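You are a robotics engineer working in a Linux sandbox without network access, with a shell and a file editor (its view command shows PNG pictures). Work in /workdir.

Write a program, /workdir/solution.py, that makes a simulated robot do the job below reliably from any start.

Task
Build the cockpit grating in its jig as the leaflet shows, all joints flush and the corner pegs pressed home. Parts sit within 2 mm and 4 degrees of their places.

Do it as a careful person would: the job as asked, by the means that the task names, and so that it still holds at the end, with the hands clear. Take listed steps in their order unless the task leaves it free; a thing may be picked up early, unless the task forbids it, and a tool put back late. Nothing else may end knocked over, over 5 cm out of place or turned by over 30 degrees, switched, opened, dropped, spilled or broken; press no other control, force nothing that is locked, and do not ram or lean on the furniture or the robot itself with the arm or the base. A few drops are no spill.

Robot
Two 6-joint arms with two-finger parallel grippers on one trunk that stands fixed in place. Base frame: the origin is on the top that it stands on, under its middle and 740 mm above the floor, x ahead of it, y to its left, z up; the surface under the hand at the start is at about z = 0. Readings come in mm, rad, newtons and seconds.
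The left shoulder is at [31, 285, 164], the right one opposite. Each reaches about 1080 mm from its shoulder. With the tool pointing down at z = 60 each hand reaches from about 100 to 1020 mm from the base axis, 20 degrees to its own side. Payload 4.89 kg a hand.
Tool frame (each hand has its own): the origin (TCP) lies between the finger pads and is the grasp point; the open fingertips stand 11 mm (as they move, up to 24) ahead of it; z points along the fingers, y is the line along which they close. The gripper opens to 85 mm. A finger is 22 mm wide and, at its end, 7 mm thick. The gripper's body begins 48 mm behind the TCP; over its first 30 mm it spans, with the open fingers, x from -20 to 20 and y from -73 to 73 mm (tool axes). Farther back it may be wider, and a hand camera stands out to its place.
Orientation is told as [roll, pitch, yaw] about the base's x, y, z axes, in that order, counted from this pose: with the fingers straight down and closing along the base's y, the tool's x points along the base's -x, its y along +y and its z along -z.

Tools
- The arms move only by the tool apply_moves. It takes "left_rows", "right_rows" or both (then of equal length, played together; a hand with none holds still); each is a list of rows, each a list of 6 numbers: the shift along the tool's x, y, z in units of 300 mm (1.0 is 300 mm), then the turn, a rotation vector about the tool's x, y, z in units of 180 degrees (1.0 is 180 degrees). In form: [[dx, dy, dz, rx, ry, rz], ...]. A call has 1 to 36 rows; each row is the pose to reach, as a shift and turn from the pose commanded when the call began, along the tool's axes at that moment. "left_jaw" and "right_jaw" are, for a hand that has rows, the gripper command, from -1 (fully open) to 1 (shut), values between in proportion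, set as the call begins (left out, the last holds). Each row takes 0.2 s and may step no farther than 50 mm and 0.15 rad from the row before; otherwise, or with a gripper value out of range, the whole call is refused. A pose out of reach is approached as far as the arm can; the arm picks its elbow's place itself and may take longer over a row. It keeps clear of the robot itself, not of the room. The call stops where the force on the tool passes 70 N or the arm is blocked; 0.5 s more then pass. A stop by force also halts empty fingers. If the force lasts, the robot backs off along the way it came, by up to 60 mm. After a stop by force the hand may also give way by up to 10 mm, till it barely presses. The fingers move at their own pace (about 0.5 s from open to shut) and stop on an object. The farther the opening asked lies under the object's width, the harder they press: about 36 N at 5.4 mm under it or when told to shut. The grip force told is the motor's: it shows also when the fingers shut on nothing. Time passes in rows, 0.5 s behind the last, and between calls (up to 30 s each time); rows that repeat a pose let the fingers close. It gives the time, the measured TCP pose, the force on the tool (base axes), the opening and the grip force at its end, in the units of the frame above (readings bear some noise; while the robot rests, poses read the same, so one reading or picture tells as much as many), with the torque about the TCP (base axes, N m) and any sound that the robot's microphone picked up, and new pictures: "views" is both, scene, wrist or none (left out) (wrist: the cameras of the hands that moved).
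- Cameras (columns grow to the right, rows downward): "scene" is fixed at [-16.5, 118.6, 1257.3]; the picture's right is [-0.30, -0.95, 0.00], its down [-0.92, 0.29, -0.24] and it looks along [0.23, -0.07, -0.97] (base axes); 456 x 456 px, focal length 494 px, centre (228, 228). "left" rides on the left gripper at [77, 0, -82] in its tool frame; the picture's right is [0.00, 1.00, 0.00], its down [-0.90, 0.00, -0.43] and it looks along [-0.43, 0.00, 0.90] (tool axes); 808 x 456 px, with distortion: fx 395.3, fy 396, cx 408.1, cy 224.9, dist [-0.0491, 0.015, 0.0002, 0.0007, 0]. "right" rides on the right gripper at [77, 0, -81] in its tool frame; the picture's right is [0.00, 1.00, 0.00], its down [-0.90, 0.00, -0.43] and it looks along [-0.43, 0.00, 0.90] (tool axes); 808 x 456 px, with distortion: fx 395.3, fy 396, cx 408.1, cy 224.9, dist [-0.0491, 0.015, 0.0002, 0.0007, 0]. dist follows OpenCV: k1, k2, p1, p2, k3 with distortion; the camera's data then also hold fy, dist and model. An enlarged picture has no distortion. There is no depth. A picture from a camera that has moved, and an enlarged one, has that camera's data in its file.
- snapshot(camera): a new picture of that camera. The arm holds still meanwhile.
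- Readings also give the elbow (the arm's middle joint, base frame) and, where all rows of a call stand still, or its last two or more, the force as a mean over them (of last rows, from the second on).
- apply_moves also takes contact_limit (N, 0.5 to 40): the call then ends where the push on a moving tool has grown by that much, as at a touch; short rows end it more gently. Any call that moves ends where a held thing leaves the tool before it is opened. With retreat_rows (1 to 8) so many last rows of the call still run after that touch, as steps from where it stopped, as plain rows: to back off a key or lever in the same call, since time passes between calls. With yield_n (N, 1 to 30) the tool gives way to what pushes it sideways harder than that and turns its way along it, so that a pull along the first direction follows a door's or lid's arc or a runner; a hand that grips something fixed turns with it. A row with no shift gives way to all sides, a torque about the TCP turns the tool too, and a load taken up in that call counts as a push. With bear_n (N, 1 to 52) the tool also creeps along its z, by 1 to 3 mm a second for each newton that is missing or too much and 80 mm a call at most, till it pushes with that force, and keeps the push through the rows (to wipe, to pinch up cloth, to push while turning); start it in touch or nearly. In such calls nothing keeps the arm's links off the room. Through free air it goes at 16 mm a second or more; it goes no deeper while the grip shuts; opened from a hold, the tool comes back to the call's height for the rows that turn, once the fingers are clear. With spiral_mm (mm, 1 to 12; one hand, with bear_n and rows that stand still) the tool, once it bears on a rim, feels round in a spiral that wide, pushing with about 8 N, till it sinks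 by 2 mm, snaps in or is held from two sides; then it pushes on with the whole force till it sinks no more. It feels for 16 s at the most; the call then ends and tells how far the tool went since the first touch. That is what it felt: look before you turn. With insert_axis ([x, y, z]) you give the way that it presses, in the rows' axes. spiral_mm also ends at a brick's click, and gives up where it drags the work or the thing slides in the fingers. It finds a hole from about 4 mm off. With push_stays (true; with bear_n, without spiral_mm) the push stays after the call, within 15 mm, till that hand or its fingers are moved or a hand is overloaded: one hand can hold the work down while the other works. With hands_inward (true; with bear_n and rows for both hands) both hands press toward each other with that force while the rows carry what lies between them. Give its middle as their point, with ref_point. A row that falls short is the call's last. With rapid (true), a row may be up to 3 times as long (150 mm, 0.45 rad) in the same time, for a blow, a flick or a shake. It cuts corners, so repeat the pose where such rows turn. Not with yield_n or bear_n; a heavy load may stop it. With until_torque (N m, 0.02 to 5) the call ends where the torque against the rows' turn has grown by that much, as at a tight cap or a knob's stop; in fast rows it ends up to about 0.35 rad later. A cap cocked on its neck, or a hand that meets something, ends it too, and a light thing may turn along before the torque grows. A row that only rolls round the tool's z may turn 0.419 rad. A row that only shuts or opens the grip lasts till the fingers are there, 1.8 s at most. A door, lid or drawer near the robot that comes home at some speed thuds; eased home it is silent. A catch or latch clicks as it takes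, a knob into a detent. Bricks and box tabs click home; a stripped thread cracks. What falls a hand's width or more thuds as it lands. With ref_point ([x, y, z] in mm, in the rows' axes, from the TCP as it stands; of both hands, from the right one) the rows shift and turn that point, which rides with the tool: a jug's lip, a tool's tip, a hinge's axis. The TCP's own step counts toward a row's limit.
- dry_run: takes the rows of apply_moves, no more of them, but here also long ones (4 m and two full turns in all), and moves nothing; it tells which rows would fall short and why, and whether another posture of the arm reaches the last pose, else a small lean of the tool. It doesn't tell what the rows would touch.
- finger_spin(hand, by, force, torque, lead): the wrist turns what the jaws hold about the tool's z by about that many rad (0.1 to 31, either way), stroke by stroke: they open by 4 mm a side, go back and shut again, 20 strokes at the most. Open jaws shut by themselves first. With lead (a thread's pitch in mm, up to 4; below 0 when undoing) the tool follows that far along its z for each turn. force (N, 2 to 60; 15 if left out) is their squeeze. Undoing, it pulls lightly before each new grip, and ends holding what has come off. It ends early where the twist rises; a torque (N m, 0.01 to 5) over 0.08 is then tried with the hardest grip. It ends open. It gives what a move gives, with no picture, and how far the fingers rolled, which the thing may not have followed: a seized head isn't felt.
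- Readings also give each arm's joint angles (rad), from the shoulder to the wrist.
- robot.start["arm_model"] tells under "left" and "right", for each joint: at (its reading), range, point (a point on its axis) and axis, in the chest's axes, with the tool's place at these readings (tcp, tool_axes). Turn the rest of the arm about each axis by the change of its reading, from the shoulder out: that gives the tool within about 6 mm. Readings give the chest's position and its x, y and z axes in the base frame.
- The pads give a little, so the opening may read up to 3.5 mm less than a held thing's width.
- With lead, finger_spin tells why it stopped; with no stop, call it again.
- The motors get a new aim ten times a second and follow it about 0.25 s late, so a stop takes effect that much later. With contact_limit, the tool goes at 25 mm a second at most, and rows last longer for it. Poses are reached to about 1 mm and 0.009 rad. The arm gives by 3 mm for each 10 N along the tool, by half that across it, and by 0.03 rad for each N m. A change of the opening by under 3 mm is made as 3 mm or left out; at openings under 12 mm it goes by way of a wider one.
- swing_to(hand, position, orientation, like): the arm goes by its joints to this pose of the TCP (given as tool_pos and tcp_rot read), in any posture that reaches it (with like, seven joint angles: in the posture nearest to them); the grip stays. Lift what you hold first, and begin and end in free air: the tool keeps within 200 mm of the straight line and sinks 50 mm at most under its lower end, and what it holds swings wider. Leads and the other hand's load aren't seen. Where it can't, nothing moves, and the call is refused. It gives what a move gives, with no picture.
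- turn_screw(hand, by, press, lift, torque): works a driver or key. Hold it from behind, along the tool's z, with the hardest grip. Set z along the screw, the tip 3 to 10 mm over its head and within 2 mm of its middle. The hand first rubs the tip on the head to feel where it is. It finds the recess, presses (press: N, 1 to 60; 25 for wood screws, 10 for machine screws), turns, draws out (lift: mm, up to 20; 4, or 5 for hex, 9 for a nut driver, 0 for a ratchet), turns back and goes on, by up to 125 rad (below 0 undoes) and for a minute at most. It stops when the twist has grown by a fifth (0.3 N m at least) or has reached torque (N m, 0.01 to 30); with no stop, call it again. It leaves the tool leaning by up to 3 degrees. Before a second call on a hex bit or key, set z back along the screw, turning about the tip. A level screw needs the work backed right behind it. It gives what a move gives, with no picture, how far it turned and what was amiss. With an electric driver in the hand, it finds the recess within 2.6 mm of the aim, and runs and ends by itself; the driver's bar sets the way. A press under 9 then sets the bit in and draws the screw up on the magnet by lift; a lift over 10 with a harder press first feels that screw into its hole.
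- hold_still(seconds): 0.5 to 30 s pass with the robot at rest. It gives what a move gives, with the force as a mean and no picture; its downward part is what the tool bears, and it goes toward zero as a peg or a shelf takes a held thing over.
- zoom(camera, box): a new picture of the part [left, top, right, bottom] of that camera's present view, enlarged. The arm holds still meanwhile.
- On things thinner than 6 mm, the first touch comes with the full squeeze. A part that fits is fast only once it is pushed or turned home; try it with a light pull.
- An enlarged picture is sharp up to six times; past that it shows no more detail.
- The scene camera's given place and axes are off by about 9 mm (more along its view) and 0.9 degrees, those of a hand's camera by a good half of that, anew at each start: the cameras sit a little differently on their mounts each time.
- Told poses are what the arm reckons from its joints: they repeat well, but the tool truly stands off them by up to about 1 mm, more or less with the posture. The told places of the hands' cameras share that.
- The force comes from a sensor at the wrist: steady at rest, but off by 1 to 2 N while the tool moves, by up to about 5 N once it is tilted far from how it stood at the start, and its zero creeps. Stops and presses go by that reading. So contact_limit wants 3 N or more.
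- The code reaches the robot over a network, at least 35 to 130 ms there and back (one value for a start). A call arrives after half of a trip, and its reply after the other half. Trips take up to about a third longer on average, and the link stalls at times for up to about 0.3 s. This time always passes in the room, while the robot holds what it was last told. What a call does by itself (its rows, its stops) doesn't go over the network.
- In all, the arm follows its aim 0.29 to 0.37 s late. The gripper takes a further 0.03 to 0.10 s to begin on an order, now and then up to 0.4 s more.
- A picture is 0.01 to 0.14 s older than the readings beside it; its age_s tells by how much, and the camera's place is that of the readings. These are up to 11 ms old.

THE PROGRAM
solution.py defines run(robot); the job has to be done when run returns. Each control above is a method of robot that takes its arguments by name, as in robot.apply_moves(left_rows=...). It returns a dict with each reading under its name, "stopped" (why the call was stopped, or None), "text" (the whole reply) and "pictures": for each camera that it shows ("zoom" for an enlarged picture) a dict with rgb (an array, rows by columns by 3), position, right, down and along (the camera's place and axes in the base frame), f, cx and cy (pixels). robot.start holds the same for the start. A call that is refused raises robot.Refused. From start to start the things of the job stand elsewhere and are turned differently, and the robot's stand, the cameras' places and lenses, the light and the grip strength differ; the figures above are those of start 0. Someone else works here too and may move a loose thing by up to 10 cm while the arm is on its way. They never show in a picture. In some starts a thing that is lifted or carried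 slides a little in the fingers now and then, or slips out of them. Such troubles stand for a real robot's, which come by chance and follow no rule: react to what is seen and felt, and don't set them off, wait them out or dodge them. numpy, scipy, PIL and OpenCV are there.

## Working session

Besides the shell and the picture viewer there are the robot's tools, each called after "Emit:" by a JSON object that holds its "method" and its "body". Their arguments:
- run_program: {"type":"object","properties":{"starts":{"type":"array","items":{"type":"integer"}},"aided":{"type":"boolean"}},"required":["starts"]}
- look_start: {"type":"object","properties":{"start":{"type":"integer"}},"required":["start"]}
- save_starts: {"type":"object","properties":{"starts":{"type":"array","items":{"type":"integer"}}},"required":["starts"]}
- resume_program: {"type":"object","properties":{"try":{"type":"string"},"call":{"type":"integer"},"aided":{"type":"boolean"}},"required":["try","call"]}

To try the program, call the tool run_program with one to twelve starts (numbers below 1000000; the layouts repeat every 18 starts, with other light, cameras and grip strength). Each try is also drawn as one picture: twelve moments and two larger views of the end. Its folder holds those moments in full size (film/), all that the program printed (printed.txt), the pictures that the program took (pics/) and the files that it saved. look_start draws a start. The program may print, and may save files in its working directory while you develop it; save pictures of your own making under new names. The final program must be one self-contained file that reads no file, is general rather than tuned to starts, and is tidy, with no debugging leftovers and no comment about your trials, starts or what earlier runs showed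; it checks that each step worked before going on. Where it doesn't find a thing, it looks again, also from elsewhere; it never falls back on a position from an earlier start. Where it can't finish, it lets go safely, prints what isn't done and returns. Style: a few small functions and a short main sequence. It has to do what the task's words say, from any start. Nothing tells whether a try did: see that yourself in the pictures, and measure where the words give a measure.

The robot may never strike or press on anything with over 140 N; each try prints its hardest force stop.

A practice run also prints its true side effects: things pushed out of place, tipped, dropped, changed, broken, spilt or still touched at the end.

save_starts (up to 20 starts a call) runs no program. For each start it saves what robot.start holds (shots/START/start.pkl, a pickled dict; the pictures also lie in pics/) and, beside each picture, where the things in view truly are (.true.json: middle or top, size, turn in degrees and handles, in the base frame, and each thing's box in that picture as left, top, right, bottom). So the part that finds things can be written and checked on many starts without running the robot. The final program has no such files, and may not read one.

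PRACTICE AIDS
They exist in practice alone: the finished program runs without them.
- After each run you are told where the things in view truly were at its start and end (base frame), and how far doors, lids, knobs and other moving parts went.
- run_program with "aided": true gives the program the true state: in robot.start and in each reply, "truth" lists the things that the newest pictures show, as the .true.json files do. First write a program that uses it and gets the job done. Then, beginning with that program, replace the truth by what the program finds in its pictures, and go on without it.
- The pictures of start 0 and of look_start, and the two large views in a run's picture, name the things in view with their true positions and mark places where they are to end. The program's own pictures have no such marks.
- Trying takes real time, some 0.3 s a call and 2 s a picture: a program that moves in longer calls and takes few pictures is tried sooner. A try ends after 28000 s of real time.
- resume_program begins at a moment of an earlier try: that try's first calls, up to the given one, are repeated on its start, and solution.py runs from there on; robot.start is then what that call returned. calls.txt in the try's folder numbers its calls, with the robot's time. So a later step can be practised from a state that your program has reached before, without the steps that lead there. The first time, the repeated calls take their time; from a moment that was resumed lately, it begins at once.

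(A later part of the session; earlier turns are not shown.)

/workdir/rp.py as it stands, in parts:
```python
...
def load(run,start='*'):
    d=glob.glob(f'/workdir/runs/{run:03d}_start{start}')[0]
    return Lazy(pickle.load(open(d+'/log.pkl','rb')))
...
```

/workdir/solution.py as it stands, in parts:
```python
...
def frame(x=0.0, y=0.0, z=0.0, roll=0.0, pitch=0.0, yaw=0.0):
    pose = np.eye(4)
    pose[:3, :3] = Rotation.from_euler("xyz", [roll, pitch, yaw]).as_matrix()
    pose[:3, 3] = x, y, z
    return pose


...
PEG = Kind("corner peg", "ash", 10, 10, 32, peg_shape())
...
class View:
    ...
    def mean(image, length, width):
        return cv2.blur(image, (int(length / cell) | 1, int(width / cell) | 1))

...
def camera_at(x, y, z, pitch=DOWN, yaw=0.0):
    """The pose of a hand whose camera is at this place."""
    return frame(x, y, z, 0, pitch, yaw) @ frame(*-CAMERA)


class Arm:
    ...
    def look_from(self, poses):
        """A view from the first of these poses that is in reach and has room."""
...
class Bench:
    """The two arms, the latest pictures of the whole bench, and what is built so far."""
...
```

Emit:
{"method": "run_program", "body": {"starts": [350,351,352,353,354,355,356,357,358,359,360,361]}}

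```text
start 350: the program ran to its end; ended at 1762 s after 985 calls; force stops 0; side effects: none; picture: runs/058_start350/film.png
truly, at the start (base frame, mm): long frame rail middle [309.0, 339.0, 10.0], turned -4.0 degrees; long frame rail middle [313.0, 430.0, 10.0], turned 1.0 degrees; long batten middle [103.0, 139.0, 10.0], turned 86.0 degrees; long batten middle [320.0, 471.0, 10.0], turned 0.0 degrees; long batten middle [394.0, 539.0, 10.0], turned -14.0 degrees; short frame rail middle [195.0, 55.0, 10.0], turned -84.0 degrees; short frame rail middle [235.0, -86.0, 10.0], turned -1.0 degrees; short batten middle [295.0, -150.0, 10.0], turned -2.0 degrees; ash batten middle [295.0, -193.0, 10.0], turned 1.0 degrees; short batten middle [284.0, -240.0, 10.0], turned 1.0 degrees; ash batten middle [58.0, -198.0, 10.0], turned 81.0 degrees; short batten middle [279.0, -367.0, 10.0], turned 6.0 degrees; corner peg middle [621.0, -135.0, 5.0], turned -13.0 degrees; corner peg middle [237.0, -282.0, 5.0], turned 121.0 degrees; corner peg middle [291.0, -451.0, 5.0], turned -178.0 degrees; corner peg middle [523.0, -103.0, 5.0], turned 101.0 degrees
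truly, at the end (base frame, mm): long frame rail middle [430.0, 100.0, 25.0], turned -90.0 degrees; long frame rail middle [260.0, 100.0, 25.0], turned -90.0 degrees; long batten middle [385.0, 100.0, 25.0], turned 90.0 degrees; long batten middle [345.0, 100.0, 25.0], turned -90.0 degrees; long batten middle [305.0, 100.0, 25.0], turned -90.0 degrees; short frame rail middle [345.0, -25.0, 25.0], turned 0.0 degrees; short frame rail middle [345.0, 225.0, 25.0], turned 0.0 degrees; short batten middle [345.0, 180.0, 25.0], turned 0.0 degrees; ash batten middle [345.0, 60.0, 25.0], turned 180.0 degrees; short batten middle [345.0, 100.0, 25.0], turned 0.0 degrees; ash batten middle [345.0, 140.0, 25.0], turned 180.0 degrees; short batten middle [345.0, 20.0, 25.0], turned 0.0 degrees; corner peg middle [260.0, -25.0, 33.0], turned -97.0 degrees
short frame rail: the left arm was held up: stopped in row 5 (left hand): the held thing left the tool; the commanded pose is now the measured one
short batten: the right arm was held up: stopped in row 8 (right hand): the held thing left the tool; the commanded pose is now the measured one
ash batten: the right arm was held up: stopped in row 5 (right hand): the held thing left the tool; the commanded pose is now the measured one
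corner peg: the fingers find no room beside it
The grating is built.

start 351: the program ran to its end; ended at 1617 s after 1198 calls; force stops 0; side effects: none; picture: runs/058_start351/film.png
truly, at the start (base frame, mm): long frame rail middle [345.0, 138.0, 10.0], turned 12.0 degrees; long frame rail middle [325.0, 220.0, 10.0], turned -1.0 degrees; long batten middle [383.0, 276.0, 10.0], turned -3.0 degrees; long batten middle [272.0, 347.0, 10.0], turned 6.0 degrees; long batten middle [347.0, 465.0, 10.0], turned 179.0 degrees; short frame rail middle [230.0, -84.0, 10.0], turned -71.0 degrees; short frame rail middle [258.0, -244.0, 10.0], turned -4.0 degrees; short batten middle [336.0, -293.0, 10.0], turned -1.0 degrees; ash batten middle [345.0, -349.0, 10.0], turned 0.0 degrees; short batten middle [354.0, -401.0, 10.0], turned -1.0 degrees; ash batten middle [311.0, -447.0, 10.0], turned 178.0 degrees; short batten middle [304.0, -535.0, 10.0], turned 8.0 degrees; corner peg middle [478.0, -556.0, 5.0], turned 138.0 degrees; corner peg middle [607.0, -236.0, 5.0], turned -153.0 degrees; corner peg middle [646.0, -314.0, 5.0], turned 23.0 degrees; leaflet middle [717.0, 7.0, 133.0], turned -89.0 degrees
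truly, at the end (base frame, mm): long frame rail middle [310.0, -50.0, 25.0], turned 90.0 degrees; long frame rail middle [480.0, -50.0, 25.0], turned -90.0 degrees; long batten middle [355.0, -50.0, 25.0], turned -90.0 degrees; long batten middle [435.0, -50.0, 25.0], turned -90.0 degrees; long batten middle [395.0, -50.0, 25.0], turned 90.0 degrees; short frame rail middle [395.0, 75.0, 25.0], turned 0.0 degrees; short frame rail middle [396.0, -175.0, 25.0], turned 0.0 degrees; short batten middle [395.0, -130.0, 25.0], turned 0.0 degrees; ash batten middle [395.0, -90.0, 25.0], turned 0.0 degrees; short batten middle [395.0, 30.0, 25.0], turned 0.0 degrees; ash batten middle [395.0, -10.0, 25.0], turned 0.0 degrees; short batten middle [395.0, -50.0, 25.0], turned 0.0 degrees; corner peg middle [311.0, -175.0, 33.0], turned 31.0 degrees; corner peg middle [480.0, 75.0, 33.0], turned -84.0 degrees; corner peg middle [311.0, 75.0, 33.0], turned -84.0 degrees; corner peg middle [481.0, -175.0, 33.0], turned -90.0 degrees
corner peg: the left arm was held up: out of reach
The grating is built.

start 352: the program ran to its end; ended at 1565 s after 892 calls; force stops 0; side effects: none; picture: runs/058_start352/film.png
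truly, at the start (base frame, mm): long frame rail middle [338.0, 301.0, 10.0], turned 178.0 degrees; long frame rail middle [300.0, 369.0, 10.0], turned -1.0 degrees; long batten middle [333.0, 429.0, 10.0], turned 2.0 degrees; long batten middle [330.0, 483.0, 10.0], turned 1.0 degrees; short frame rail middle [155.0, 134.0, 10.0], turned 114.0 degrees; short frame rail middle [280.0, -104.0, 10.0], turned 0.0 degrees; short batten middle [200.0, -144.0, 10.0], turned 0.0 degrees; ash batten middle [263.0, -194.0, 10.0], turned -2.0 degrees; short batten middle [296.0, -250.0, 10.0], turned 4.0 degrees; ash batten middle [285.0, -301.0, 10.0], turned 5.0 degrees; short batten middle [188.0, -462.0, 10.0], turned -105.0 degrees; corner peg middle [344.0, -67.0, 5.0], turned -98.0 degrees; corner peg middle [571.0, -240.0, 5.0], turned -13.0 degrees; corner peg middle [506.0, 82.0, 5.0], turned 75.0 degrees; corner peg middle [388.0, -387.0, 5.0], turned 57.0 degrees; leaflet middle [666.0, 133.0, 133.0], turned -89.0 degrees
truly, at the end (base frame, mm): long frame rail middle [260.0, 100.0, 25.0], turned 90.0 degrees; long frame rail middle [430.0, 100.0, 25.0], turned -90.0 degrees; long batten middle [345.0, 100.0, 25.0], turned -90.0 degrees; long batten middle [385.0, 100.0, 25.0], turned -90.0 degrees; long batten middle [305.0, 100.0, 25.0], turned -90.0 degrees; short frame rail middle [345.0, 225.0, 25.0], turned -180.0 degrees; short frame rail middle [346.0, -25.0, 25.0], turned 0.0 degrees; short batten middle [345.0, 100.0, 25.0], turned 0.0 degrees; ash batten middle [345.0, 60.0, 25.0], turned 0.0 degrees; short batten middle [345.0, 20.0, 25.0], turned 0.0 degrees; ash batten middle [345.0, 140.0, 25.0], turned -180.0 degrees; short batten middle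 [345.0, 180.0, 25.0], turned 0.0 degrees; corner peg middle [260.0, -26.0, 33.0], turned -80.0 degrees
The grating is built.

start 353: the program ran to its end; ended at 1291 s after 705 calls; force stops 0; side effects: none; picture: runs/058_start353/film.png
truly, at the start (base frame, mm): long frame rail middle [322.0, 245.0, 10.0], turned 0.0 degrees; long frame rail middle [285.0, 323.0, 10.0], turned -2.0 degrees; long batten middle [370.0, 372.0, 10.0], turned 0.0 degrees; long batten middle [349.0, 413.0, 10.0], turned -2.0 degrees; long batten middle [403.0, 576.0, 10.0], turned 144.0 degrees; short frame rail middle [206.0, 74.0, 10.0], turned -63.0 degrees; short frame rail middle [273.0, -139.0, 10.0], turned -14.0 degrees; short batten middle [330.0, -206.0, 10.0], turned 0.0 degrees; ash batten middle [357.0, -247.0, 10.0], turned -1.0 degrees; short batten middle [242.0, -297.0, 10.0], turned -176.0 degrees; ash batten middle [591.0, -304.0, 10.0], turned -98.0 degrees; short batten middle [273.0, -468.0, 10.0], turned 2.0 degrees; corner peg middle [133.0, -132.0, 5.0], turned -38.0 degrees; corner peg middle [274.0, -374.0, 5.0], turned 110.0 degrees; corner peg middle [540.0, 8.0, 5.0], turned -175.0 degrees; corner peg middle [532.0, -129.0, 5.0], turned 67.0 degrees
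truly, at the end (base frame, mm): long frame rail middle [310.0, 50.0, 25.0], turned -90.0 degrees; long frame rail middle [480.0, 50.0, 25.0], turned -90.0 degrees; long batten middle [355.0, 50.0, 25.0], turned -90.0 degrees; long batten middle [395.0, 50.0, 25.0], turned -90.0 degrees; long batten middle [435.0, 50.0, 25.0], turned 90.0 degrees; short frame rail middle [396.0, -75.0, 25.0], turned 0.0 degrees; short frame rail middle [396.0, 175.0, 25.0], turned 0.0 degrees; short batten middle [395.0, 130.0, 25.0], turned 0.0 degrees; ash batten middle [395.0, 10.0, 25.0], turned 0.0 degrees; short batten middle [395.0, -30.0, 25.0], turned 180.0 degrees; ash batten middle [395.0, 90.0, 25.0], turned 180.0 degrees; short batten middle [395.0, 50.0, 25.0], turned 0.0 degrees; corner peg middle [311.0, -75.0, 33.0], turned 101.0 degrees
The grating is built.

start 354: the program ran to its end; ended at 1616 s after 1043 calls; force stops 0; side effects: none; picture: runs/058_start354/film.png
truly, at the start (base frame, mm): long frame rail middle [336.0, 233.0, 10.0], turned -3.0 degrees; long frame rail middle [337.0, 296.0, 10.0], turned 0.0 degrees; long batten middle [360.0, 353.0, 10.0], turned 0.0 degrees; long batten middle [423.0, 415.0, 10.0], turned -180.0 degrees; long batten middle [398.0, 574.0, 10.0], turned 53.0 degrees; short frame rail middle [181.0, 42.0, 10.0], turned 102.0 degrees; short frame rail middle [288.0, -124.0, 10.0], turned -2.0 degrees; short batten middle [254.0, -183.0, 10.0], turned -6.0 degrees; ash batten middle [228.0, -269.0, 10.0], turned 26.0 degrees; short batten middle [502.0, -299.0, 10.0], turned 83.0 degrees; ash batten middle [291.0, -388.0, 10.0], turned -3.0 degrees; short batten middle [367.0, -516.0, 10.0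], turned 172.0 degrees; corner peg middle [485.0, -66.0, 5.0], turned -50.0 degrees; corner peg middle [480.0, 112.0, 5.0], turned 138.0 degrees; corner peg middle [209.0, -444.0, 5.0], turned -29.0 degrees; leaflet middle [636.0, 158.0, 133.0], turned -86.0 degrees
truly, at the end (base frame, mm): long frame rail middle [260.0, 50.0, 25.0], turned -90.0 degrees; long frame rail middle [430.0, 50.0, 25.0], turned 90.0 degrees; long batten middle [345.0, 50.0, 25.0], turned -90.0 degrees; long batten middle [385.0, 50.0, 25.0], turned 90.0 degrees; long batten middle [305.0, 50.0, 25.0], turned 90.0 degrees; short frame rail middle [345.0, 175.0, 25.0], turned -180.0 degrees; short frame rail middle [346.0, -75.0, 25.0], turned 0.0 degrees; short batten middle [345.0, 50.0, 25.0], turned 0.0 degrees; ash batten middle [345.0, 90.0, 25.0], turned -180.0 degrees; short batten middle [345.0, 130.0, 25.0], turned -180.0 degrees; ash batten middle [345.0, 10.0, 25.0], turned 0.0 degrees; short batten middle [345.0, -30.0, 25.0], turned -180.0 degrees; corner peg middle [260.0, -75.0, 33.0], turned 121.0 degrees
long batten: it is no longer where it was seen
The grating is built.

start 355: the program ran to its end; ended at 1300 s after 712 calls; force stops 0; side effects: none; picture: runs/058_start355/film.png
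truly, at the start (base frame, mm): long frame rail middle [381.0, 257.0, 10.0], turned 6.0 degrees; long frame rail middle [370.0, 318.0, 10.0], turned 0.0 degrees; long batten middle [384.0, 376.0, 10.0], turned 0.0 degrees; long batten middle [394.0, 419.0, 10.0], turned 2.0 degrees; long batten middle [260.0, 486.0, 10.0], turned 178.0 degrees; short frame rail middle [227.0, 10.0, 10.0], turned -80.0 degrees; short frame rail middle [212.0, -130.0, 10.0], turned -178.0 degrees; short batten middle [587.0, -78.0, 10.0], turned -88.0 degrees; ash batten middle [330.0, -253.0, 10.0], turned 0.0 degrees; short batten middle [348.0, -299.0, 10.0], turned 4.0 degrees; ash batten middle [330.0, -347.0, 10.0], turned 0.0 degrees; short batten middle [266.0, -517.0, 10.0], turned -85.0 degrees; corner peg middle [241.0, -179.0, 5.0], turned -79.0 degrees; corner peg middle [411.0, -170.0, 5.0], turned -99.0 degrees; corner peg middle [544.0, -244.0, 5.0], turned 168.0 degrees; corner peg middle [546.0, -405.0, 5.0], turned -82.0 degrees
truly, at the end (base frame, mm): long frame rail middle [310.0, 50.0, 25.0], turned 90.0 degrees; long frame rail middle [480.0, 50.0, 25.0], turned 90.0 degrees; long batten middle [395.0, 50.0, 25.0], turned -90.0 degrees; long batten middle [355.0, 50.0, 25.0], turned 90.0 degrees; long batten middle [435.0, 50.0, 25.0], turned 90.0 degrees; short frame rail middle [395.0, 175.0, 25.0], turned 0.0 degrees; short frame rail middle [396.0, -75.0, 25.0], turned -180.0 degrees; short batten middle [395.0, 50.0, 25.0], turned 0.0 degrees; ash batten middle [395.0, 10.0, 25.0], turned 0.0 degrees; short batten middle [395.0, -30.0, 25.0], turned 0.0 degrees; ash batten middle [395.0, 90.0, 25.0], turned 0.0 degrees; short batten middle [395.0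, 130.0, 25.0], turned 0.0 degrees; corner peg middle [311.0, -75.0, 33.0], turned -86.0 degrees
long batten: it is no longer where it was seen
The grating is built.

start 356: the program ran to its end; ended at 1476 s after 796 calls; force stops 0; side effects: none; picture: runs/058_start356/film.png
truly, at the start (base frame, mm): long frame rail middle [319.0, 267.0, 10.0], turned -3.0 degrees; long frame rail middle [342.0, 330.0, 10.0], turned 0.0 degrees; long batten middle [412.0, 370.0, 10.0], turned 0.0 degrees; long batten middle [479.0, 409.0, 10.0], turned 179.0 degrees; long batten middle [419.0, 562.0, 10.0], turned 1.0 degrees; short frame rail middle [530.0, 186.0, 10.0], turned 95.0 degrees; short frame rail middle [177.0, 50.0, 10.0], turned -160.0 degrees; short batten middle [331.0, -129.0, 10.0], turned 9.0 degrees; ash batten middle [271.0, -265.0, 10.0], turned 28.0 degrees; short batten middle [459.0, -234.0, 10.0], turned -89.0 degrees; ash batten middle [309.0, -356.0, 10.0], turned 1.0 degrees; short batten middle [367.0, -409.0, 10.0], turned 1.0 degrees; corner peg middle [404.0, -236.0, 5.0], turned 67.0 degrees; corner peg middle [537.0, -6.0, 5.0], turned 111.0 degrees; leaflet middle [695.0, -28.0, 133.0], turned -87.0 degrees; wooden mallet middle [730.0, -500.0, 30.0], turned -80.0 degrees
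truly, at the end (base frame, mm): long frame rail middle [480.0, 50.0, 25.0], turned -90.0 degrees; long batten middle [435.0, 50.0, 25.0], turned 90.0 degrees; short frame rail middle [395.0, 175.0, 25.0], turned 180.0 degrees; short batten middle [395.0, 130.0, 25.0], turned 0.0 degrees; ash batten middle [395.0, 90.0, 25.0], turned 0.0 degrees; short batten middle [395.0, 50.0, 25.0], turned 0.0 degrees; corner peg middle [480.0, 175.0, 33.0], turned -81.0 degrees; corner peg middle [310.0, -75.0, 33.0], turned 102.0 degrees
ash batten: the right arm was held up: stopped in row 5 (right hand): the held thing left the tool; the commanded pose is now the measured one
The grating is built.

start 357: the program ran to its end; ended at 1357 s after 730 calls; force stops 0; side effects: none; picture: runs/058_start357/film.png
truly, at the start (base frame, mm): long frame rail middle [376.0, 203.0, 10.0], turned -4.0 degrees; long frame rail middle [325.0, 272.0, 10.0], turned -4.0 degrees; long batten middle [333.0, 334.0, 10.0], turned 180.0 degrees; long batten middle [370.0, 371.0, 10.0], turned 0.0 degrees; long batten middle [355.0, 511.0, 10.0], turned 132.0 degrees; short frame rail middle [192.0, 18.0, 10.0], turned -69.0 degrees; short frame rail middle [254.0, -178.0, 10.0], turned 0.0 degrees; short batten middle [264.0, -225.0, 10.0], turned 4.0 degrees; ash batten middle [335.0, -295.0, 10.0], turned 11.0 degrees; short batten middle [330.0, -350.0, 10.0], turned 0.0 degrees; ash batten middle [293.0, -415.0, 10.0], turned 2.0 degrees; short batten middle [384.0, -554.0, 10.0], turned -10.0 degrees; corner peg middle [555.0, -13.0, 5.0], turned 45.0 degrees; corner peg middle [557.0, -223.0, 5.0], turned -39.0 degrees; corner peg middle [528.0, -137.0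, 5.0], turned -61.0 degrees; corner peg middle [548.0, -323.0, 5.0], turned -132.0 degrees
truly, at the end (base frame, mm): long frame rail middle [480.0, 0.0, 25.0], turned -90.0 degrees; long frame rail middle [310.0, 0.0, 25.0], turned -90.0 degrees; long batten middle [395.0, 0.0, 25.0], turned -90.0 degrees; long batten middle [355.0, 0.0, 25.0], turned -90.0 degrees; long batten middle [435.0, 0.0, 25.0], turned 90.0 degrees; short frame rail middle [395.0, 125.0, 25.0], turned 0.0 degrees; short frame rail middle [395.0, -125.0, 25.0], turned 0.0 degrees; short batten middle [395.0, 80.0, 25.0], turned 0.0 degrees; ash batten middle [395.0, -40.0, 25.0], turned 0.0 degrees; short batten middle [395.0, 0.0, 25.0], turned 0.0 degrees; ash batten middle [395.0, 40.0, 25.0], turned 180.0 degrees; short batten middle [395.0, -80.0, 25.0], turned 0.0 degrees; corner peg middle [310.0, -125.0, 33.0], turned -99.0 degrees
long frame rail: it is no longer where it was seen
The grating is built.

start 358: the program ran to its end; ended at 1353 s after 711 calls; force stops 0; side effects: none; picture: runs/058_start358/film.png
truly, at the start (base frame, mm): long frame rail middle [340.0, 192.0, 10.0], turned 7.0 degrees; long frame rail middle [297.0, 272.0, 10.0], turned -3.0 degrees; long batten middle [445.0, 357.0, 10.0], turned 9.0 degrees; long batten middle [387.0, 467.0, 10.0], turned 4.0 degrees; long batten middle [387.0, 419.0, 10.0], turned 0.0 degrees; short frame rail middle [224.0, 44.0, 10.0], turned -78.0 degrees; short frame rail middle [331.0, -192.0, 10.0], turned -10.0 degrees; short batten middle [352.0, -282.0, 10.0], turned 5.0 degrees; ash batten middle [133.0, -191.0, 10.0], turned -74.0 degrees; short batten middle [474.0, -502.0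, 10.0], turned 46.0 degrees; ash batten middle [425.0, -391.0, 10.0], turned 178.0 degrees; short batten middle [272.0, -463.0, 10.0], turned 79.0 degrees; corner peg middle [425.0, -344.0, 5.0], turned -40.0 degrees; corner peg middle [314.0, -324.0, 5.0], turned -90.0 degrees; corner peg middle [556.0, -162.0, 5.0], turned 68.0 degrees; corner peg middle [537.0, -213.0, 5.0], turned -27.0 degrees
truly, at the end (base frame, mm): long frame rail middle [310.0, 0.0, 25.0], turned 90.0 degrees; long frame rail middle [480.0, 1.0, 25.0], turned -90.0 degrees; long batten middle [435.0, 1.0, 25.0], turned 90.0 degrees; long batten middle [395.0, 1.0, 25.0], turned 90.0 degrees; long batten middle [355.0, 1.0, 25.0], turned 90.0 degrees; short frame rail middle [395.0, -125.0, 25.0], turned 0.0 degrees; short frame rail middle [395.0, 125.0, 25.0], turned 0.0 degrees; short batten middle [395.0, -80.0, 25.0], turned 0.0 degrees; ash batten middle [395.0, -40.0, 25.0], turned 0.0 degrees; short batten middle [395.0, 80.0, 25.0], turned 0.0 degrees; ash batten middle [395.0, 40.0, 25.0], turned -180.0 degrees; short batten middle [395.0, 0.0, 25.0], turned 0.0 degrees; corner peg middle [310.0, -125.0, 33.0], turned -99.0 degrees
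long frame rail: it is no longer where it was seen
The grating is built.

start 359: the program ran to its end; ended at 1781 s after 943 calls; force stops 0; side effects: none; picture: runs/058_start359/film.png
truly, at the start (base frame, mm): long frame rail middle [228.0, 39.0, 10.0], turned 3.0 degrees; long frame rail middle [375.0, 111.0, 10.0], turned 1.0 degrees; long batten middle [320.0, 184.0, 10.0], turned -5.0 degrees; long batten middle [391.0, 346.0, 10.0], turned 20.0 degrees; long batten middle [290.0, 251.0, 10.0], turned -1.0 degrees; short frame rail middle [161.0, -215.0, 10.0], turned -62.0 degrees; short frame rail middle [336.0, -339.0, 10.0], turned 8.0 degrees; short batten middle [343.0, -401.0, 10.0], turned -6.0 degrees; ash batten middle [309.0, -453.0, 10.0], turned 3.0 degrees; short batten middle [318.0, -504.0, 10.0], turned 3.0 degrees; ash batten middle [231.0, -569.0, 10.0], turned -13.0 degrees; short batten middle [307.0, -691.0, 10.0], turned -136.0 degrees; corner peg middle [542.0, -365.0, 5.0], turned 99.0 degrees; corner peg middle [557.0, -510.0, 5.0], turned -123.0 degrees; corner peg middle [659.0, -376.0, 5.0], turned 154.0 degrees; leaflet middle [673.0, -94.0, 133.0], turned -96.0 degrees
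truly, at the end (base frame, mm): long frame rail middle [480.0, -150.0, 25.0], turned 90.0 degrees; long frame rail middle [310.0, -150.0, 25.0], turned 90.0 degrees; long batten middle [435.0, -150.0, 25.0], turned -90.0 degrees; long batten middle [395.0, -150.0, 25.0], turned 90.0 degrees; long batten middle [355.0, -150.0, 25.0], turned 90.0 degrees; short frame rail middle [395.0, -275.0, 25.0], turned 0.0 degrees; short frame rail middle [396.0, -25.0, 25.0], turned 0.0 degrees; short batten middle [395.0, -150.0, 25.0], turned 0.0 degrees; ash batten middle [395.0, -190.0, 25.0], turned -180.0 degrees; short batten middle [395.0, -70.0, 25.0], turned 0.0 degrees; ash batten middle [395.0, -110.0, 25.0], turned -180.0 degrees; short batten middle [395.0, -230.0, 25.0], turned -180.0 degrees; corner peg middle [311.0, -275.0, 33.0], turned -89.0 degrees
short frame rail: the fingers find no room beside it
short frame rail: the right arm was held up: stopped in row 5 (right hand): the held thing left the tool; the commanded pose is now the measured one
The grating is built.

start 360: the program ran to its end; ended at 1316 s after 732 calls; force stops 0; side effects: none; picture: runs/058_start360/film.png
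truly, at the start (base frame, mm): long frame rail middle [436.0, 243.0, 10.0], turned -1.0 degrees; long frame rail middle [424.0, 316.0, 10.0], turned 177.0 degrees; long batten middle [334.0, 369.0, 10.0], turned 2.0 degrees; long batten middle [365.0, 440.0, 10.0], turned 5.0 degrees; long batten middle [274.0, 573.0, 10.0], turned -144.0 degrees; short frame rail middle [336.0, -141.0, 10.0], turned -3.0 degrees; short batten middle [551.0, -37.0, 10.0], turned 87.0 degrees; ash batten middle [327.0, -219.0, 10.0], turned 17.0 degrees; ash batten middle [259.0, -442.0, 10.0], turned 39.0 degrees; short batten middle [449.0, -441.0, 10.0], turned 37.0 degrees; corner peg middle [341.0, -296.0, 5.0], turned 104.0 degrees; corner peg middle [589.0, -209.0, 5.0], turned 51.0 degrees; corner peg middle [632.0, -248.0, 5.0], turned -88.0 degrees; corner peg middle [625.0, -289.0, 5.0], turned -132.0 degrees; leaflet middle [699.0, 74.0, 133.0], turned -93.0 degrees; wooden mallet middle [730.0, -500.0, 30.0], turned -80.0 degrees
truly, at the end (base frame, mm): long frame rail middle [310.0, 50.0, 25.0], turned -90.0 degrees; long frame rail middle [480.0, 50.0, 25.0], turned 90.0 degrees; long batten middle [355.0, 50.0, 25.0], turned -90.0 degrees; long batten middle [395.0, 50.0, 25.0], turned -90.0 degrees; long batten middle [435.0, 50.0, 25.0], turned 90.0 degrees; short frame rail middle [396.0, -75.0, 25.0], turned 0.0 degrees; short frame rail middle [395.0, 175.0, 25.0], turned 0.0 degrees; short batten middle [395.0, -30.0, 25.0], turned -180.0 degrees; ash batten middle [395.0, 90.0, 25.0], turned 0.0 degrees; short batten middle [395.0, 50.0, 25.0], turned 0.0 degrees; ash batten middle [395.0, 10.0, 25.0], turned 0.0 degrees; short batten middle [395.0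, 130.0, 25.0], turned 0.0 degrees; corner peg middle [310.0, -75.0, 33.0], turned -91.0 degrees
short frame rail: the right arm was held up: stopped in row 4 (right hand): the held thing left the tool; the commanded pose is now the measured one
The grating is built.

start 361: the program ran to its end; ended at 1308 s after 702 calls; force stops 0; side effects: none; picture: runs/058_start361/film.png
truly, at the start (base frame, mm): long frame rail middle [349.0, 318.0, 10.0], turned 174.0 degrees; long frame rail middle [434.0, 381.0, 10.0], turned 179.0 degrees; long batten middle [391.0, 459.0, 10.0], turned 4.0 degrees; long batten middle [400.0, 590.0, 10.0], turned 173.0 degrees; long batten middle [407.0, 512.0, 10.0], turned 3.0 degrees; short frame rail middle [236.0, 94.0, 10.0], turned -100.0 degrees; short frame rail middle [374.0, -83.0, 10.0], turned 8.0 degrees; short batten middle [270.0, -161.0, 10.0], turned 2.0 degrees; ash batten middle [330.0, -203.0, 10.0], turned 0.0 degrees; short batten middle [353.0, -253.0, 10.0], turned 0.0 degrees; ash batten middle [288.0, -293.0, 10.0], turned 0.0 degrees; short batten middle [468.0, -423.0, 10.0], turned 82.0 degrees; corner peg middle [138.0, -84.0, 5.0], turned 86.0 degrees; corner peg middle [601.0, -254.0, 5.0], turned 27.0 degrees; corner peg middle [386.0, -402.0, 5.0], turned 106.0 degrees; corner peg middle [574.0, -193.0, 5.0], turned -50.0 degrees
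truly, at the end (base frame, mm): long frame rail middle [480.0, 100.0, 25.0], turned 90.0 degrees; long frame rail middle [310.0, 100.0, 25.0], turned 90.0 degrees; long batten middle [435.0, 100.0, 25.0], turned 90.0 degrees; long batten middle [355.0, 100.0, 25.0], turned 90.0 degrees; long batten middle [395.0, 100.0, 25.0], turned 90.0 degrees; short frame rail middle [395.0, 225.0, 25.0], turned -180.0 degrees; short frame rail middle [396.0, -25.0, 25.0], turned 0.0 degrees; short batten middle [395.0, 180.0, 25.0], turned 0.0 degrees; ash batten middle [395.0, 140.0, 25.0], turned 0.0 degrees; short batten middle [395.0, 100.0, 25.0], turned 0.0 degrees; ash batten middle [395.0, 60.0, 25.0], turned 0.0 degrees; short batten middle [395.0, 20.0, 25.0], turned 0.0 degrees; corner peg middle [311.0, -25.0, 33.0], turned -97.0 degrees
The grating is built.
```

View /workdir/runs/058_start356/film.png

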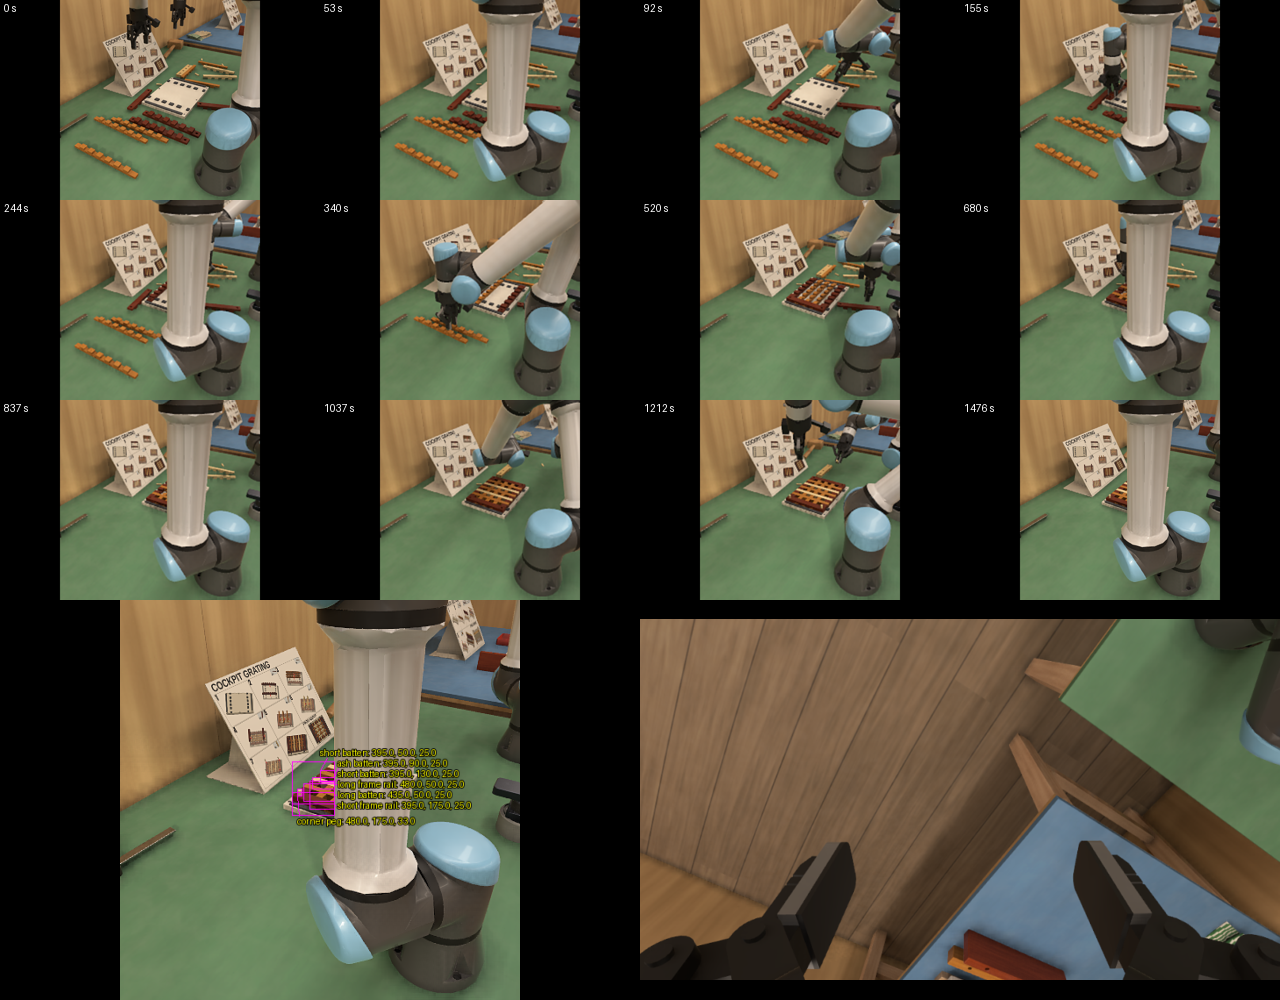

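```bash
cd /workdir && ls runs/058_start356 runs/058_start356/film && python3 -c "
from PIL import Image
import glob
for f in sorted(glob.glob('runs/058_start356/film/*'))[-4:]+['runs/058_start356/film.png']: print(f, Image.open(f).size)"; ls runs/058_start356/pics | tail -5; tail -5 runs/058_start356/calls.txt | cut -c1-200
```

```text
runs/058_start356:
calls.txt
film
film.png
pics
printed.txt
solution.py

runs/058_start356/film:
00_0s.png
01_53s.png
02_92s.png
03_155s.png
04_244s.png
05_340s.png
06_520s.png
07_680s.png
08_837s.png
09_1037s.png
10_1212s.png
11_1476s.png
runs/058_start356/film/08_837s.png (640, 400)
runs/058_start356/film/09_1037s.png (640, 400)
runs/058_start356/film/10_1212s.png (640, 400)
runs/058_start356/film/11_1476s.png (640, 400)
runs/058_start356/film.png (1280, 1000)
823_left.png
832_left.json
832_left.png
846_right.json
846_right.png
792 1464.7 s apply_moves
793 1466.0 s apply_moves
794 1467.3 s apply_moves
795 1472.8 s apply_moves
796 1475.9 s apply_moves
```

```bash
cd /workdir && cat src/dev.py | head -80; ls src; for d in runs/058_*; do echo $d $(tail -1 $d/calls.txt); done
```

```text
import pickle as _pk, time as _tm
np.set_printoptions(suppress=True, precision=3, linewidth=170)
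LOG = []
_OUT = open('dbg.txt', 'w')
def P(*a):
    print(*[(numbers(x) * [1, 1, 1, 57.3, 57.3, 57.3]).round(1) if isinstance(x, np.ndarray) and x.shape == (4, 4)
            else round(float(x), 2) if isinstance(x, (float, np.floating)) else x for x in a], file=_OUT, flush=True)
_vi = View.__init__
def _init(self, arm, picture):
    _vi(self, arm, picture)
    import sys
    self.no = len(LOG)
    who = [sys._getframe(k).f_code.co_name for k in (2, 3, 4)]
    LOG.append(dict(pic=picture, name=arm.name, hand=arm.pose, opening=arm.opening, who=who, arm=arm,
                    jig=arm.jig, err=arm.mount_error, built=len(arm.bench.built)))
View.__init__ = _init
_run = run
def run(robot):
    t = _tm.time()
    try:
        _run(robot)
        with suppress(Exception):
            a = [e['arm'] for e in LOG if e['name'] == 'right'][0]
            look_at(a, a.jig, [(0, 0.5), (0, 0.3), (0, 0)], 300)
    finally:
        for e in LOG:
            a = e.pop('arm'); e.update(mount_error=a.mount_error, mat_tint=a.mat_tint, jig=a.jig, base=a.base)
        _pk.dump(LOG, open('log.pkl', 'wb'))
        print('real', round(_tm.time() - t), 'pics', len(LOG))
a_head.py
b_see.py
c_arm.py
d_set.py
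dev.py
e_plan.py
f_take.py
g_job.py
x_res.py
runs/058_start350 985 1761.9 s apply_moves
runs/058_start351 1198 1616.9 s apply_moves
runs/058_start352 892 1565.1 s apply_moves
runs/058_start353 705 1290.6 s apply_moves
runs/058_start354 1043 1616.1 s apply_moves
runs/058_start355 712 1299.6 s apply_moves
runs/058_start356 796 1475.9 s apply_moves
runs/058_start357 730 1357.0 s apply_moves
runs/058_start358 711 1352.6 s apply_moves
runs/058_start359 941 1781.1 s apply_moves
runs/058_start360 732 1316.0 s apply_moves
runs/058_start361 702 1308.4 s apply_moves
```

```bash
cd /workdir && cat src/x_res.py; sed -n 1,5p runs/058_start359/calls.txt; grep -c . runs/058_start359/calls.txt; grep -n -v -E 'apply_moves|dry_run|snapshot' runs/058_start359/calls.txt | head; awk '{print $4}' runs/058_start351/calls.txt | sort | uniq -c;  awk '{print $4}' runs/058_start353/calls.txt | sort | uniq -c
```

```text
def mk(robot, cal, built=0):
    robot.start.setdefault("arm_model", {"left": {"point": [[60., 420., 0]]}, "right": {"point": [[60., -420., 0]]}})
    bench = Bench(robot)
    bench.built += LEAFLET[:built]
    for a in bench.arms:
        a.mount_error, a.mat_tint, a.jig = (np.array(x) for x in cal[a.name])
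    return bench

def go_on(bench, count, seen=None, survey=True):
    global bring
    if survey:
        bench.survey(); bench.map_backdrop()
    old = bring
    def first(bench, kind, place):
        global bring
        bring = old
        if seen is not None: bench.last_seen = [seen]
        return old(bench, kind, place)
    bring = first
    for kind, place in LEAFLET[len(bench.built):][:count]:
        P(kind.name, place[:2, 3])
        build(bench, kind, place)
1 2.0 s apply_moves
2 3.4 s apply_moves
3 7.3 s apply_moves
4 7.5 s dry_run
5 9.6 s apply_moves
941
    572 apply_moves
    500 dry_run
    126 snapshot
    501 apply_moves
    107 dry_run
     97 snapshot
```

```bash
cd /workdir && cat > tmp/inspect_end.py <<'EOF'

def run(robot):
    """Look-only check of the end state of an earlier try."""
    robot.start.setdefault("arm_model", {"left": {"point": [[60., 420., 0]]}, "right": {"point": [[60., -420., 0]]}})
    bench = Bench(robot)
    arm = bench.arms[1]
    seen = {}
    def note(reply):
        for t in reply.get("truth", []):
            if "middle" in t and any(w in t["name"] for w in ("peg", "rail", "batten")):
                seen[(t["name"], tuple(np.round(t["middle"][:2], 0)))] = t
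    note(robot.snapshot(camera="scene"))
    centre = np.mean([t["middle"] for k, t in seen.items() if k[0] != PEG.name], axis=0)
    for lean in ((0, 0.3), (0.4, 0.3), (-0.4, 0.2), (0, 0)):
        with suppress(Trouble):
            arm.look_from([frame(*centre[:2], 0, *lean) @ camera_at(15, 0, 330)])
            note(robot.snapshot(camera="right"))
    pegs = [t["middle"] for k, t in seen.items() if k[0] == PEG.name]
    barz = [t["middle"][2] for k, t in seen.items() if k[0] != PEG.name]
    print("bars", len(barz), "z", min(barz), max(barz), "pegs", len(pegs), [list(p) for p in pegs])
EOF
cat old/final_a.py tmp/inspect_end.py > solution.py; python3 -m py_compile solution.py; python3 -c "
import json,glob
f=sorted(glob.glob('shots/0/**/*.true.json',recursive=True))[0]
d=json.load(open(f)); print(type(d)); print(str(d)[:600])"
```

```text
<class 'dict'>
{'time_s': 0.0, 'things': [{'name': 'long frame rail', 'centre': [436.0, 243.0, 10.0], 'size': [278.0, 28.0, 20.0], 'yaw': -1.0, 'tilt': 0, 'foot_top_z': [0.0, 20.0], 'box': [467, -13, 521, 136]}, {'name': 'long frame rail', 'centre': [424.0, 316.0, 10.0], 'size': [278.0, 28.0, 20.0], 'yaw': 177.0, 'tilt': 0, 'foot_top_z': [0.0, 20.0], 'box': [542, -13, 611, 124]}, {'name': 'long batten', 'centre': [334.0, 369.0, 10.0], 'size': [278.0, 18.0, 20.0], 'yaw': 2.0, 'tilt': 0, 'foot_top_z': [0.0, 20.0], 'box': [643, -11, 676, 10]}, {'name': 'long batten', 'centre': [365.0, 440.0, 10.0], 'size': [278
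```

```bash
cd /workdir && cat > tmp/inspect_end.py <<'EOF'

def run(robot):
    """Look-only check of the end state of an earlier try."""
    robot.start.setdefault("arm_model", {"left": {"point": [[60., 420., 0]]}, "right": {"point": [[60., -420., 0]]}})
    bench = Bench(robot)
    arm = bench.arms[1]
    seen = {}
    def note(reply):
        truth = reply.get("truth", [])
        for t in truth.get("things", []) if isinstance(truth, dict) else truth:
            if "centre" in t and any(w in t["name"] for w in ("peg", "rail", "batten")):
                seen[(t["name"], tuple(np.round(t["centre"][:2], 0)))] = t
    arm.look_from([camera_at(300, -50, 480, 0.3)])
    note(robot.snapshot(camera="right"))
    centre = np.mean([t["centre"] for k, t in seen.items() if k[0] != PEG.name], axis=0)
    for lean in ((0.4, 0.3), (-0.4, 0.2), (0, 0), (0, 0.4)):
        with suppress(Trouble):
            arm.look_from([frame(*centre[:2], 0, *lean) @ camera_at(15, 0, 330)])
            note(robot.snapshot(camera="right"))
    pegs = [t for k, t in seen.items() if k[0] == PEG.name]
    bars = [t for k, t in seen.items() if k[0] != PEG.name]
    print("CHECK bars", len(bars), "z", sorted({t["centre"][2] for t in bars}), "tilt", sorted({t["tilt"] for t in bars}),
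          "pegs", len(pegs), [t["centre"] for t in pegs])
EOF
cat old/final_a.py tmp/inspect_end.py > solution.py; python3 -m py_compile solution.py
```

```text
(no output)
```

Emit:
{"method": "resume_program", "body": {"try": "runs/058_start356", "call": 796, "aided": true}}

```text
start 356: the program ran to its end; ended at 1497 s after 21 calls; force stops 0; side effects: none; picture: runs/059_start356/film.png
truly, at the start (base frame, mm): long frame rail middle [319.0, 267.0, 10.0], turned -3.0 degrees; long frame rail middle [342.0, 330.0, 10.0], turned 0.0 degrees; long batten middle [412.0, 370.0, 10.0], turned 0.0 degrees; long batten middle [479.0, 409.0, 10.0], turned 179.0 degrees; long batten middle [419.0, 562.0, 10.0], turned 1.0 degrees; short frame rail middle [530.0, 186.0, 10.0], turned 95.0 degrees; short frame rail middle [177.0, 50.0, 10.0], turned -160.0 degrees; short batten middle [331.0, -129.0, 10.0], turned 9.0 degrees; ash batten middle [271.0, -265.0, 10.0], turned 28.0 degrees; short batten middle [459.0, -234.0, 10.0], turned -89.0 degrees; ash batten middle [309.0, -356.0, 10.0], turned 1.0 degrees; short batten middle [367.0, -409.0, 10.0], turned 1.0 degrees; corner peg middle [404.0, -236.0, 5.0], turned 67.0 degrees; corner peg middle [537.0, -6.0, 5.0], turned 111.0 degrees; leaflet middle [695.0, -28.0, 133.0], turned -87.0 degrees; wooden mallet middle [730.0, -500.0, 30.0], turned -80.0 degrees
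truly, at the end (base frame, mm): long frame rail middle [310.0, 50.0, 25.0], turned -90.0 degrees; long frame rail middle [480.0, 50.0, 25.0], turned -90.0 degrees; long batten middle [355.0, 50.0, 25.0], turned 90.0 degrees; long batten middle [395.0, 50.0, 25.0], turned 90.0 degrees; long batten middle [435.0, 50.0, 25.0], turned 90.0 degrees; short frame rail middle [395.0, 175.0, 25.0], turned 180.0 degrees; short frame rail middle [396.0, -75.0, 25.0], turned 180.0 degrees; short batten middle [395.0, -30.0, 25.0], turned 0.0 degrees; ash batten middle [395.0, 10.0, 25.0], turned 180.0 degrees; short batten middle [395.0, 130.0, 25.0], turned 0.0 degrees; ash batten middle [395.0, 90.0, 25.0], turned 0.0 degrees; short batten middle [395.0, 50.0, 25.0], turned 0.0 degrees; corner peg middle [480.0, 175.0, 33.0], turned -81.0 degrees; corner peg middle [310.0, -75.0, 33.0], turned 102.0 degrees; corner peg middle [310.0, 175.0, 33.0], turned -82.0 degrees; corner peg middle [481.0, -75.0, 33.0], turned -78.0 degrees
CHECK bars 12 z [25.0] tilt [0] pegs 4 [[480.0, 175.0, 33.0], [310.0, -75.0, 33.0], [310.0, 175.0, 33.0], [481.0, -75.0, 33.0]]
```

Emit:
{"method": "resume_program", "body": {"try": "runs/058_start350", "call": 985, "aided": true}}

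```text
start 350: the program ran to its end; ended at 1779 s after 18 calls; force stops 0; side effects: none; picture: runs/060_start350/film.png
truly, at the start (base frame, mm): long frame rail middle [309.0, 339.0, 10.0], turned -4.0 degrees; long frame rail middle [313.0, 430.0, 10.0], turned 1.0 degrees; long batten middle [103.0, 139.0, 10.0], turned 86.0 degrees; long batten middle [320.0, 471.0, 10.0], turned 0.0 degrees; long batten middle [394.0, 539.0, 10.0], turned -14.0 degrees; short frame rail middle [195.0, 55.0, 10.0], turned -84.0 degrees; short frame rail middle [235.0, -86.0, 10.0], turned -1.0 degrees; short batten middle [295.0, -150.0, 10.0], turned -2.0 degrees; ash batten middle [295.0, -193.0, 10.0], turned 1.0 degrees; short batten middle [284.0, -240.0, 10.0], turned 1.0 degrees; ash batten middle [58.0, -198.0, 10.0], turned 81.0 degrees; short batten middle [279.0, -367.0, 10.0], turned 6.0 degrees; corner peg middle [621.0, -135.0, 5.0], turned -13.0 degrees; corner peg middle [237.0, -282.0, 5.0], turned 121.0 degrees; corner peg middle [291.0, -451.0, 5.0], turned -178.0 degrees; corner peg middle [523.0, -103.0, 5.0], turned 101.0 degrees
truly, at the end (base frame, mm): long frame rail middle [430.0, 100.0, 25.0], turned -90.0 degrees; long frame rail middle [260.0, 100.0, 25.0], turned -90.0 degrees; long batten middle [385.0, 100.0, 25.0], turned 90.0 degrees; long batten middle [345.0, 100.0, 25.0], turned -90.0 degrees; long batten middle [305.0, 100.0, 25.0], turned -90.0 degrees; short frame rail middle [345.0, -25.0, 25.0], turned 0.0 degrees; short frame rail middle [345.0, 225.0, 25.0], turned 0.0 degrees; short batten middle [345.0, 180.0, 25.0], turned 0.0 degrees; ash batten middle [345.0, 60.0, 25.0], turned 180.0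 degrees; short batten middle [345.0, 100.0, 25.0], turned 0.0 degrees; ash batten middle [345.0, 140.0, 25.0], turned 180.0 degrees; short batten middle [345.0, 20.0, 25.0], turned 0.0 degrees; corner peg middle [260.0, -25.0, 33.0], turned -97.0 degrees; corner peg middle [260.0, 225.0, 33.0], turned 83.0 degrees; corner peg middle [430.0, -25.0, 33.0], turned -82.0 degrees; corner peg middle [431.0, 225.0, 33.0], turned -82.0 degrees
CHECK bars 12 z [25.0] tilt [0] pegs 4 [[260.0, -25.0, 33.0], [260.0, 225.0, 33.0], [430.0, -25.0, 33.0], [431.0, 225.0, 33.0]]
```

Emit:
{"method": "resume_program", "body": {"try": "runs/058_start352", "call": 892, "aided": true}}

```text
start 352: the program ran to its end; ended at 1583 s after 18 calls; force stops 0; side effects: none; picture: runs/061_start352/film.png
truly, at the start (base frame, mm): long frame rail middle [338.0, 301.0, 10.0], turned 178.0 degrees; long frame rail middle [300.0, 369.0, 10.0], turned -1.0 degrees; long batten middle [333.0, 429.0, 10.0], turned 2.0 degrees; long batten middle [330.0, 483.0, 10.0], turned 1.0 degrees; short frame rail middle [155.0, 134.0, 10.0], turned 114.0 degrees; short frame rail middle [280.0, -104.0, 10.0], turned 0.0 degrees; short batten middle [200.0, -144.0, 10.0], turned 0.0 degrees; ash batten middle [263.0, -194.0, 10.0], turned -2.0 degrees; short batten middle [296.0, -250.0, 10.0], turned 4.0 degrees; ash batten middle [285.0, -301.0, 10.0], turned 5.0 degrees; short batten middle [188.0, -462.0, 10.0], turned -105.0 degrees; corner peg middle [344.0, -67.0, 5.0], turned -98.0 degrees; corner peg middle [571.0, -240.0, 5.0], turned -13.0 degrees; corner peg middle [506.0, 82.0, 5.0], turned 75.0 degrees; corner peg middle [388.0, -387.0, 5.0], turned 57.0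 degrees; leaflet middle [666.0, 133.0, 133.0], turned -89.0 degrees
truly, at the end (base frame, mm): long frame rail middle [260.0, 100.0, 25.0], turned 90.0 degrees; long frame rail middle [430.0, 100.0, 25.0], turned -90.0 degrees; long batten middle [345.0, 100.0, 25.0], turned -90.0 degrees; long batten middle [385.0, 100.0, 25.0], turned -90.0 degrees; long batten middle [305.0, 100.0, 25.0], turned -90.0 degrees; short frame rail middle [345.0, 225.0, 25.0], turned -180.0 degrees; short frame rail middle [346.0, -25.0, 25.0], turned 0.0 degrees; short batten middle [345.0, 100.0, 25.0], turned 0.0 degrees; ash batten middle [345.0, 60.0, 25.0], turned 0.0 degrees; short batten middle [345.0, 20.0, 25.0], turned 0.0 degrees; ash batten middle [345.0, 140.0, 25.0], turned -180.0 degrees; short batten middle [345.0, 180.0, 25.0], turned 0.0 degrees; corner peg middle [430.0, 225.0, 33.0], turned 128.0 degrees; corner peg middle [431.0, -25.0, 33.0], turned -98.0 degrees; corner peg middle [260.0, 225.0, 33.0], turned 82.0 degrees; corner peg middle [260.0, -26.0, 33.0], turned -80.0 degrees
CHECK bars 12 z [25.0] tilt [0] pegs 4 [[430.0, 225.0, 33.0], [431.0, -25.0, 33.0], [260.0, 225.0, 33.0], [260.0, -26.0, 33.0]]
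```

Emit:
{"method": "resume_program", "body": {"try": "runs/058_start353", "call": 705, "aided": true}}

```text
start 353: the program ran to its end; ended at 1312 s after 21 calls; force stops 0; side effects: none; picture: runs/062_start353/film.png
truly, at the start (base frame, mm): long frame rail middle [322.0, 245.0, 10.0], turned 0.0 degrees; long frame rail middle [285.0, 323.0, 10.0], turned -2.0 degrees; long batten middle [370.0, 372.0, 10.0], turned 0.0 degrees; long batten middle [349.0, 413.0, 10.0], turned -2.0 degrees; long batten middle [403.0, 576.0, 10.0], turned 144.0 degrees; short frame rail middle [206.0, 74.0, 10.0], turned -63.0 degrees; short frame rail middle [273.0, -139.0, 10.0], turned -14.0 degrees; short batten middle [330.0, -206.0, 10.0], turned 0.0 degrees; ash batten middle [357.0, -247.0, 10.0], turned -1.0 degrees; short batten middle [242.0, -297.0, 10.0], turned -176.0 degrees; ash batten middle [591.0, -304.0, 10.0], turned -98.0 degrees; short batten middle [273.0, -468.0, 10.0], turned 2.0 degrees; corner peg middle [133.0, -132.0, 5.0], turned -38.0 degrees; corner peg middle [274.0, -374.0, 5.0], turned 110.0 degrees; corner peg middle [540.0, 8.0, 5.0], turned -175.0 degrees; corner peg middle [532.0, -129.0, 5.0], turned 67.0 degrees
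truly, at the end (base frame, mm): long frame rail middle [310.0, 50.0, 25.0], turned -90.0 degrees; long frame rail middle [480.0, 50.0, 25.0], turned -90.0 degrees; long batten middle [355.0, 50.0, 25.0], turned -90.0 degrees; long batten middle [395.0, 50.0, 25.0], turned -90.0 degrees; long batten middle [435.0, 50.0, 25.0], turned 90.0 degrees; short frame rail middle [396.0, -75.0, 25.0], turned 0.0 degrees; short frame rail middle [396.0, 175.0, 25.0], turned 0.0 degrees; short batten middle [395.0, 130.0, 25.0], turned 0.0 degrees; ash batten middle [395.0, 10.0, 25.0], turned 0.0 degrees; short batten middle [395.0, -30.0, 25.0], turned 180.0 degrees; ash batten middle [395.0, 90.0, 25.0], turned 180.0 degrees; short batten middle [395.0, 50.0, 25.0], turned 0.0 degrees; corner peg middle [481.0, -75.0, 33.0], turned -80.0 degrees; corner peg middle [311.0, -75.0, 33.0], turned 101.0 degrees; corner peg middle [311.0, 175.0, 33.0], turned 100.0 degrees; corner peg middle [481.0, 175.0, 33.0], turned -100.0 degrees
CHECK bars 12 z [25.0] tilt [0] pegs 4 [[481.0, -75.0, 33.0], [311.0, -75.0, 33.0], [311.0, 175.0, 33.0], [481.0, 175.0, 33.0]]
```

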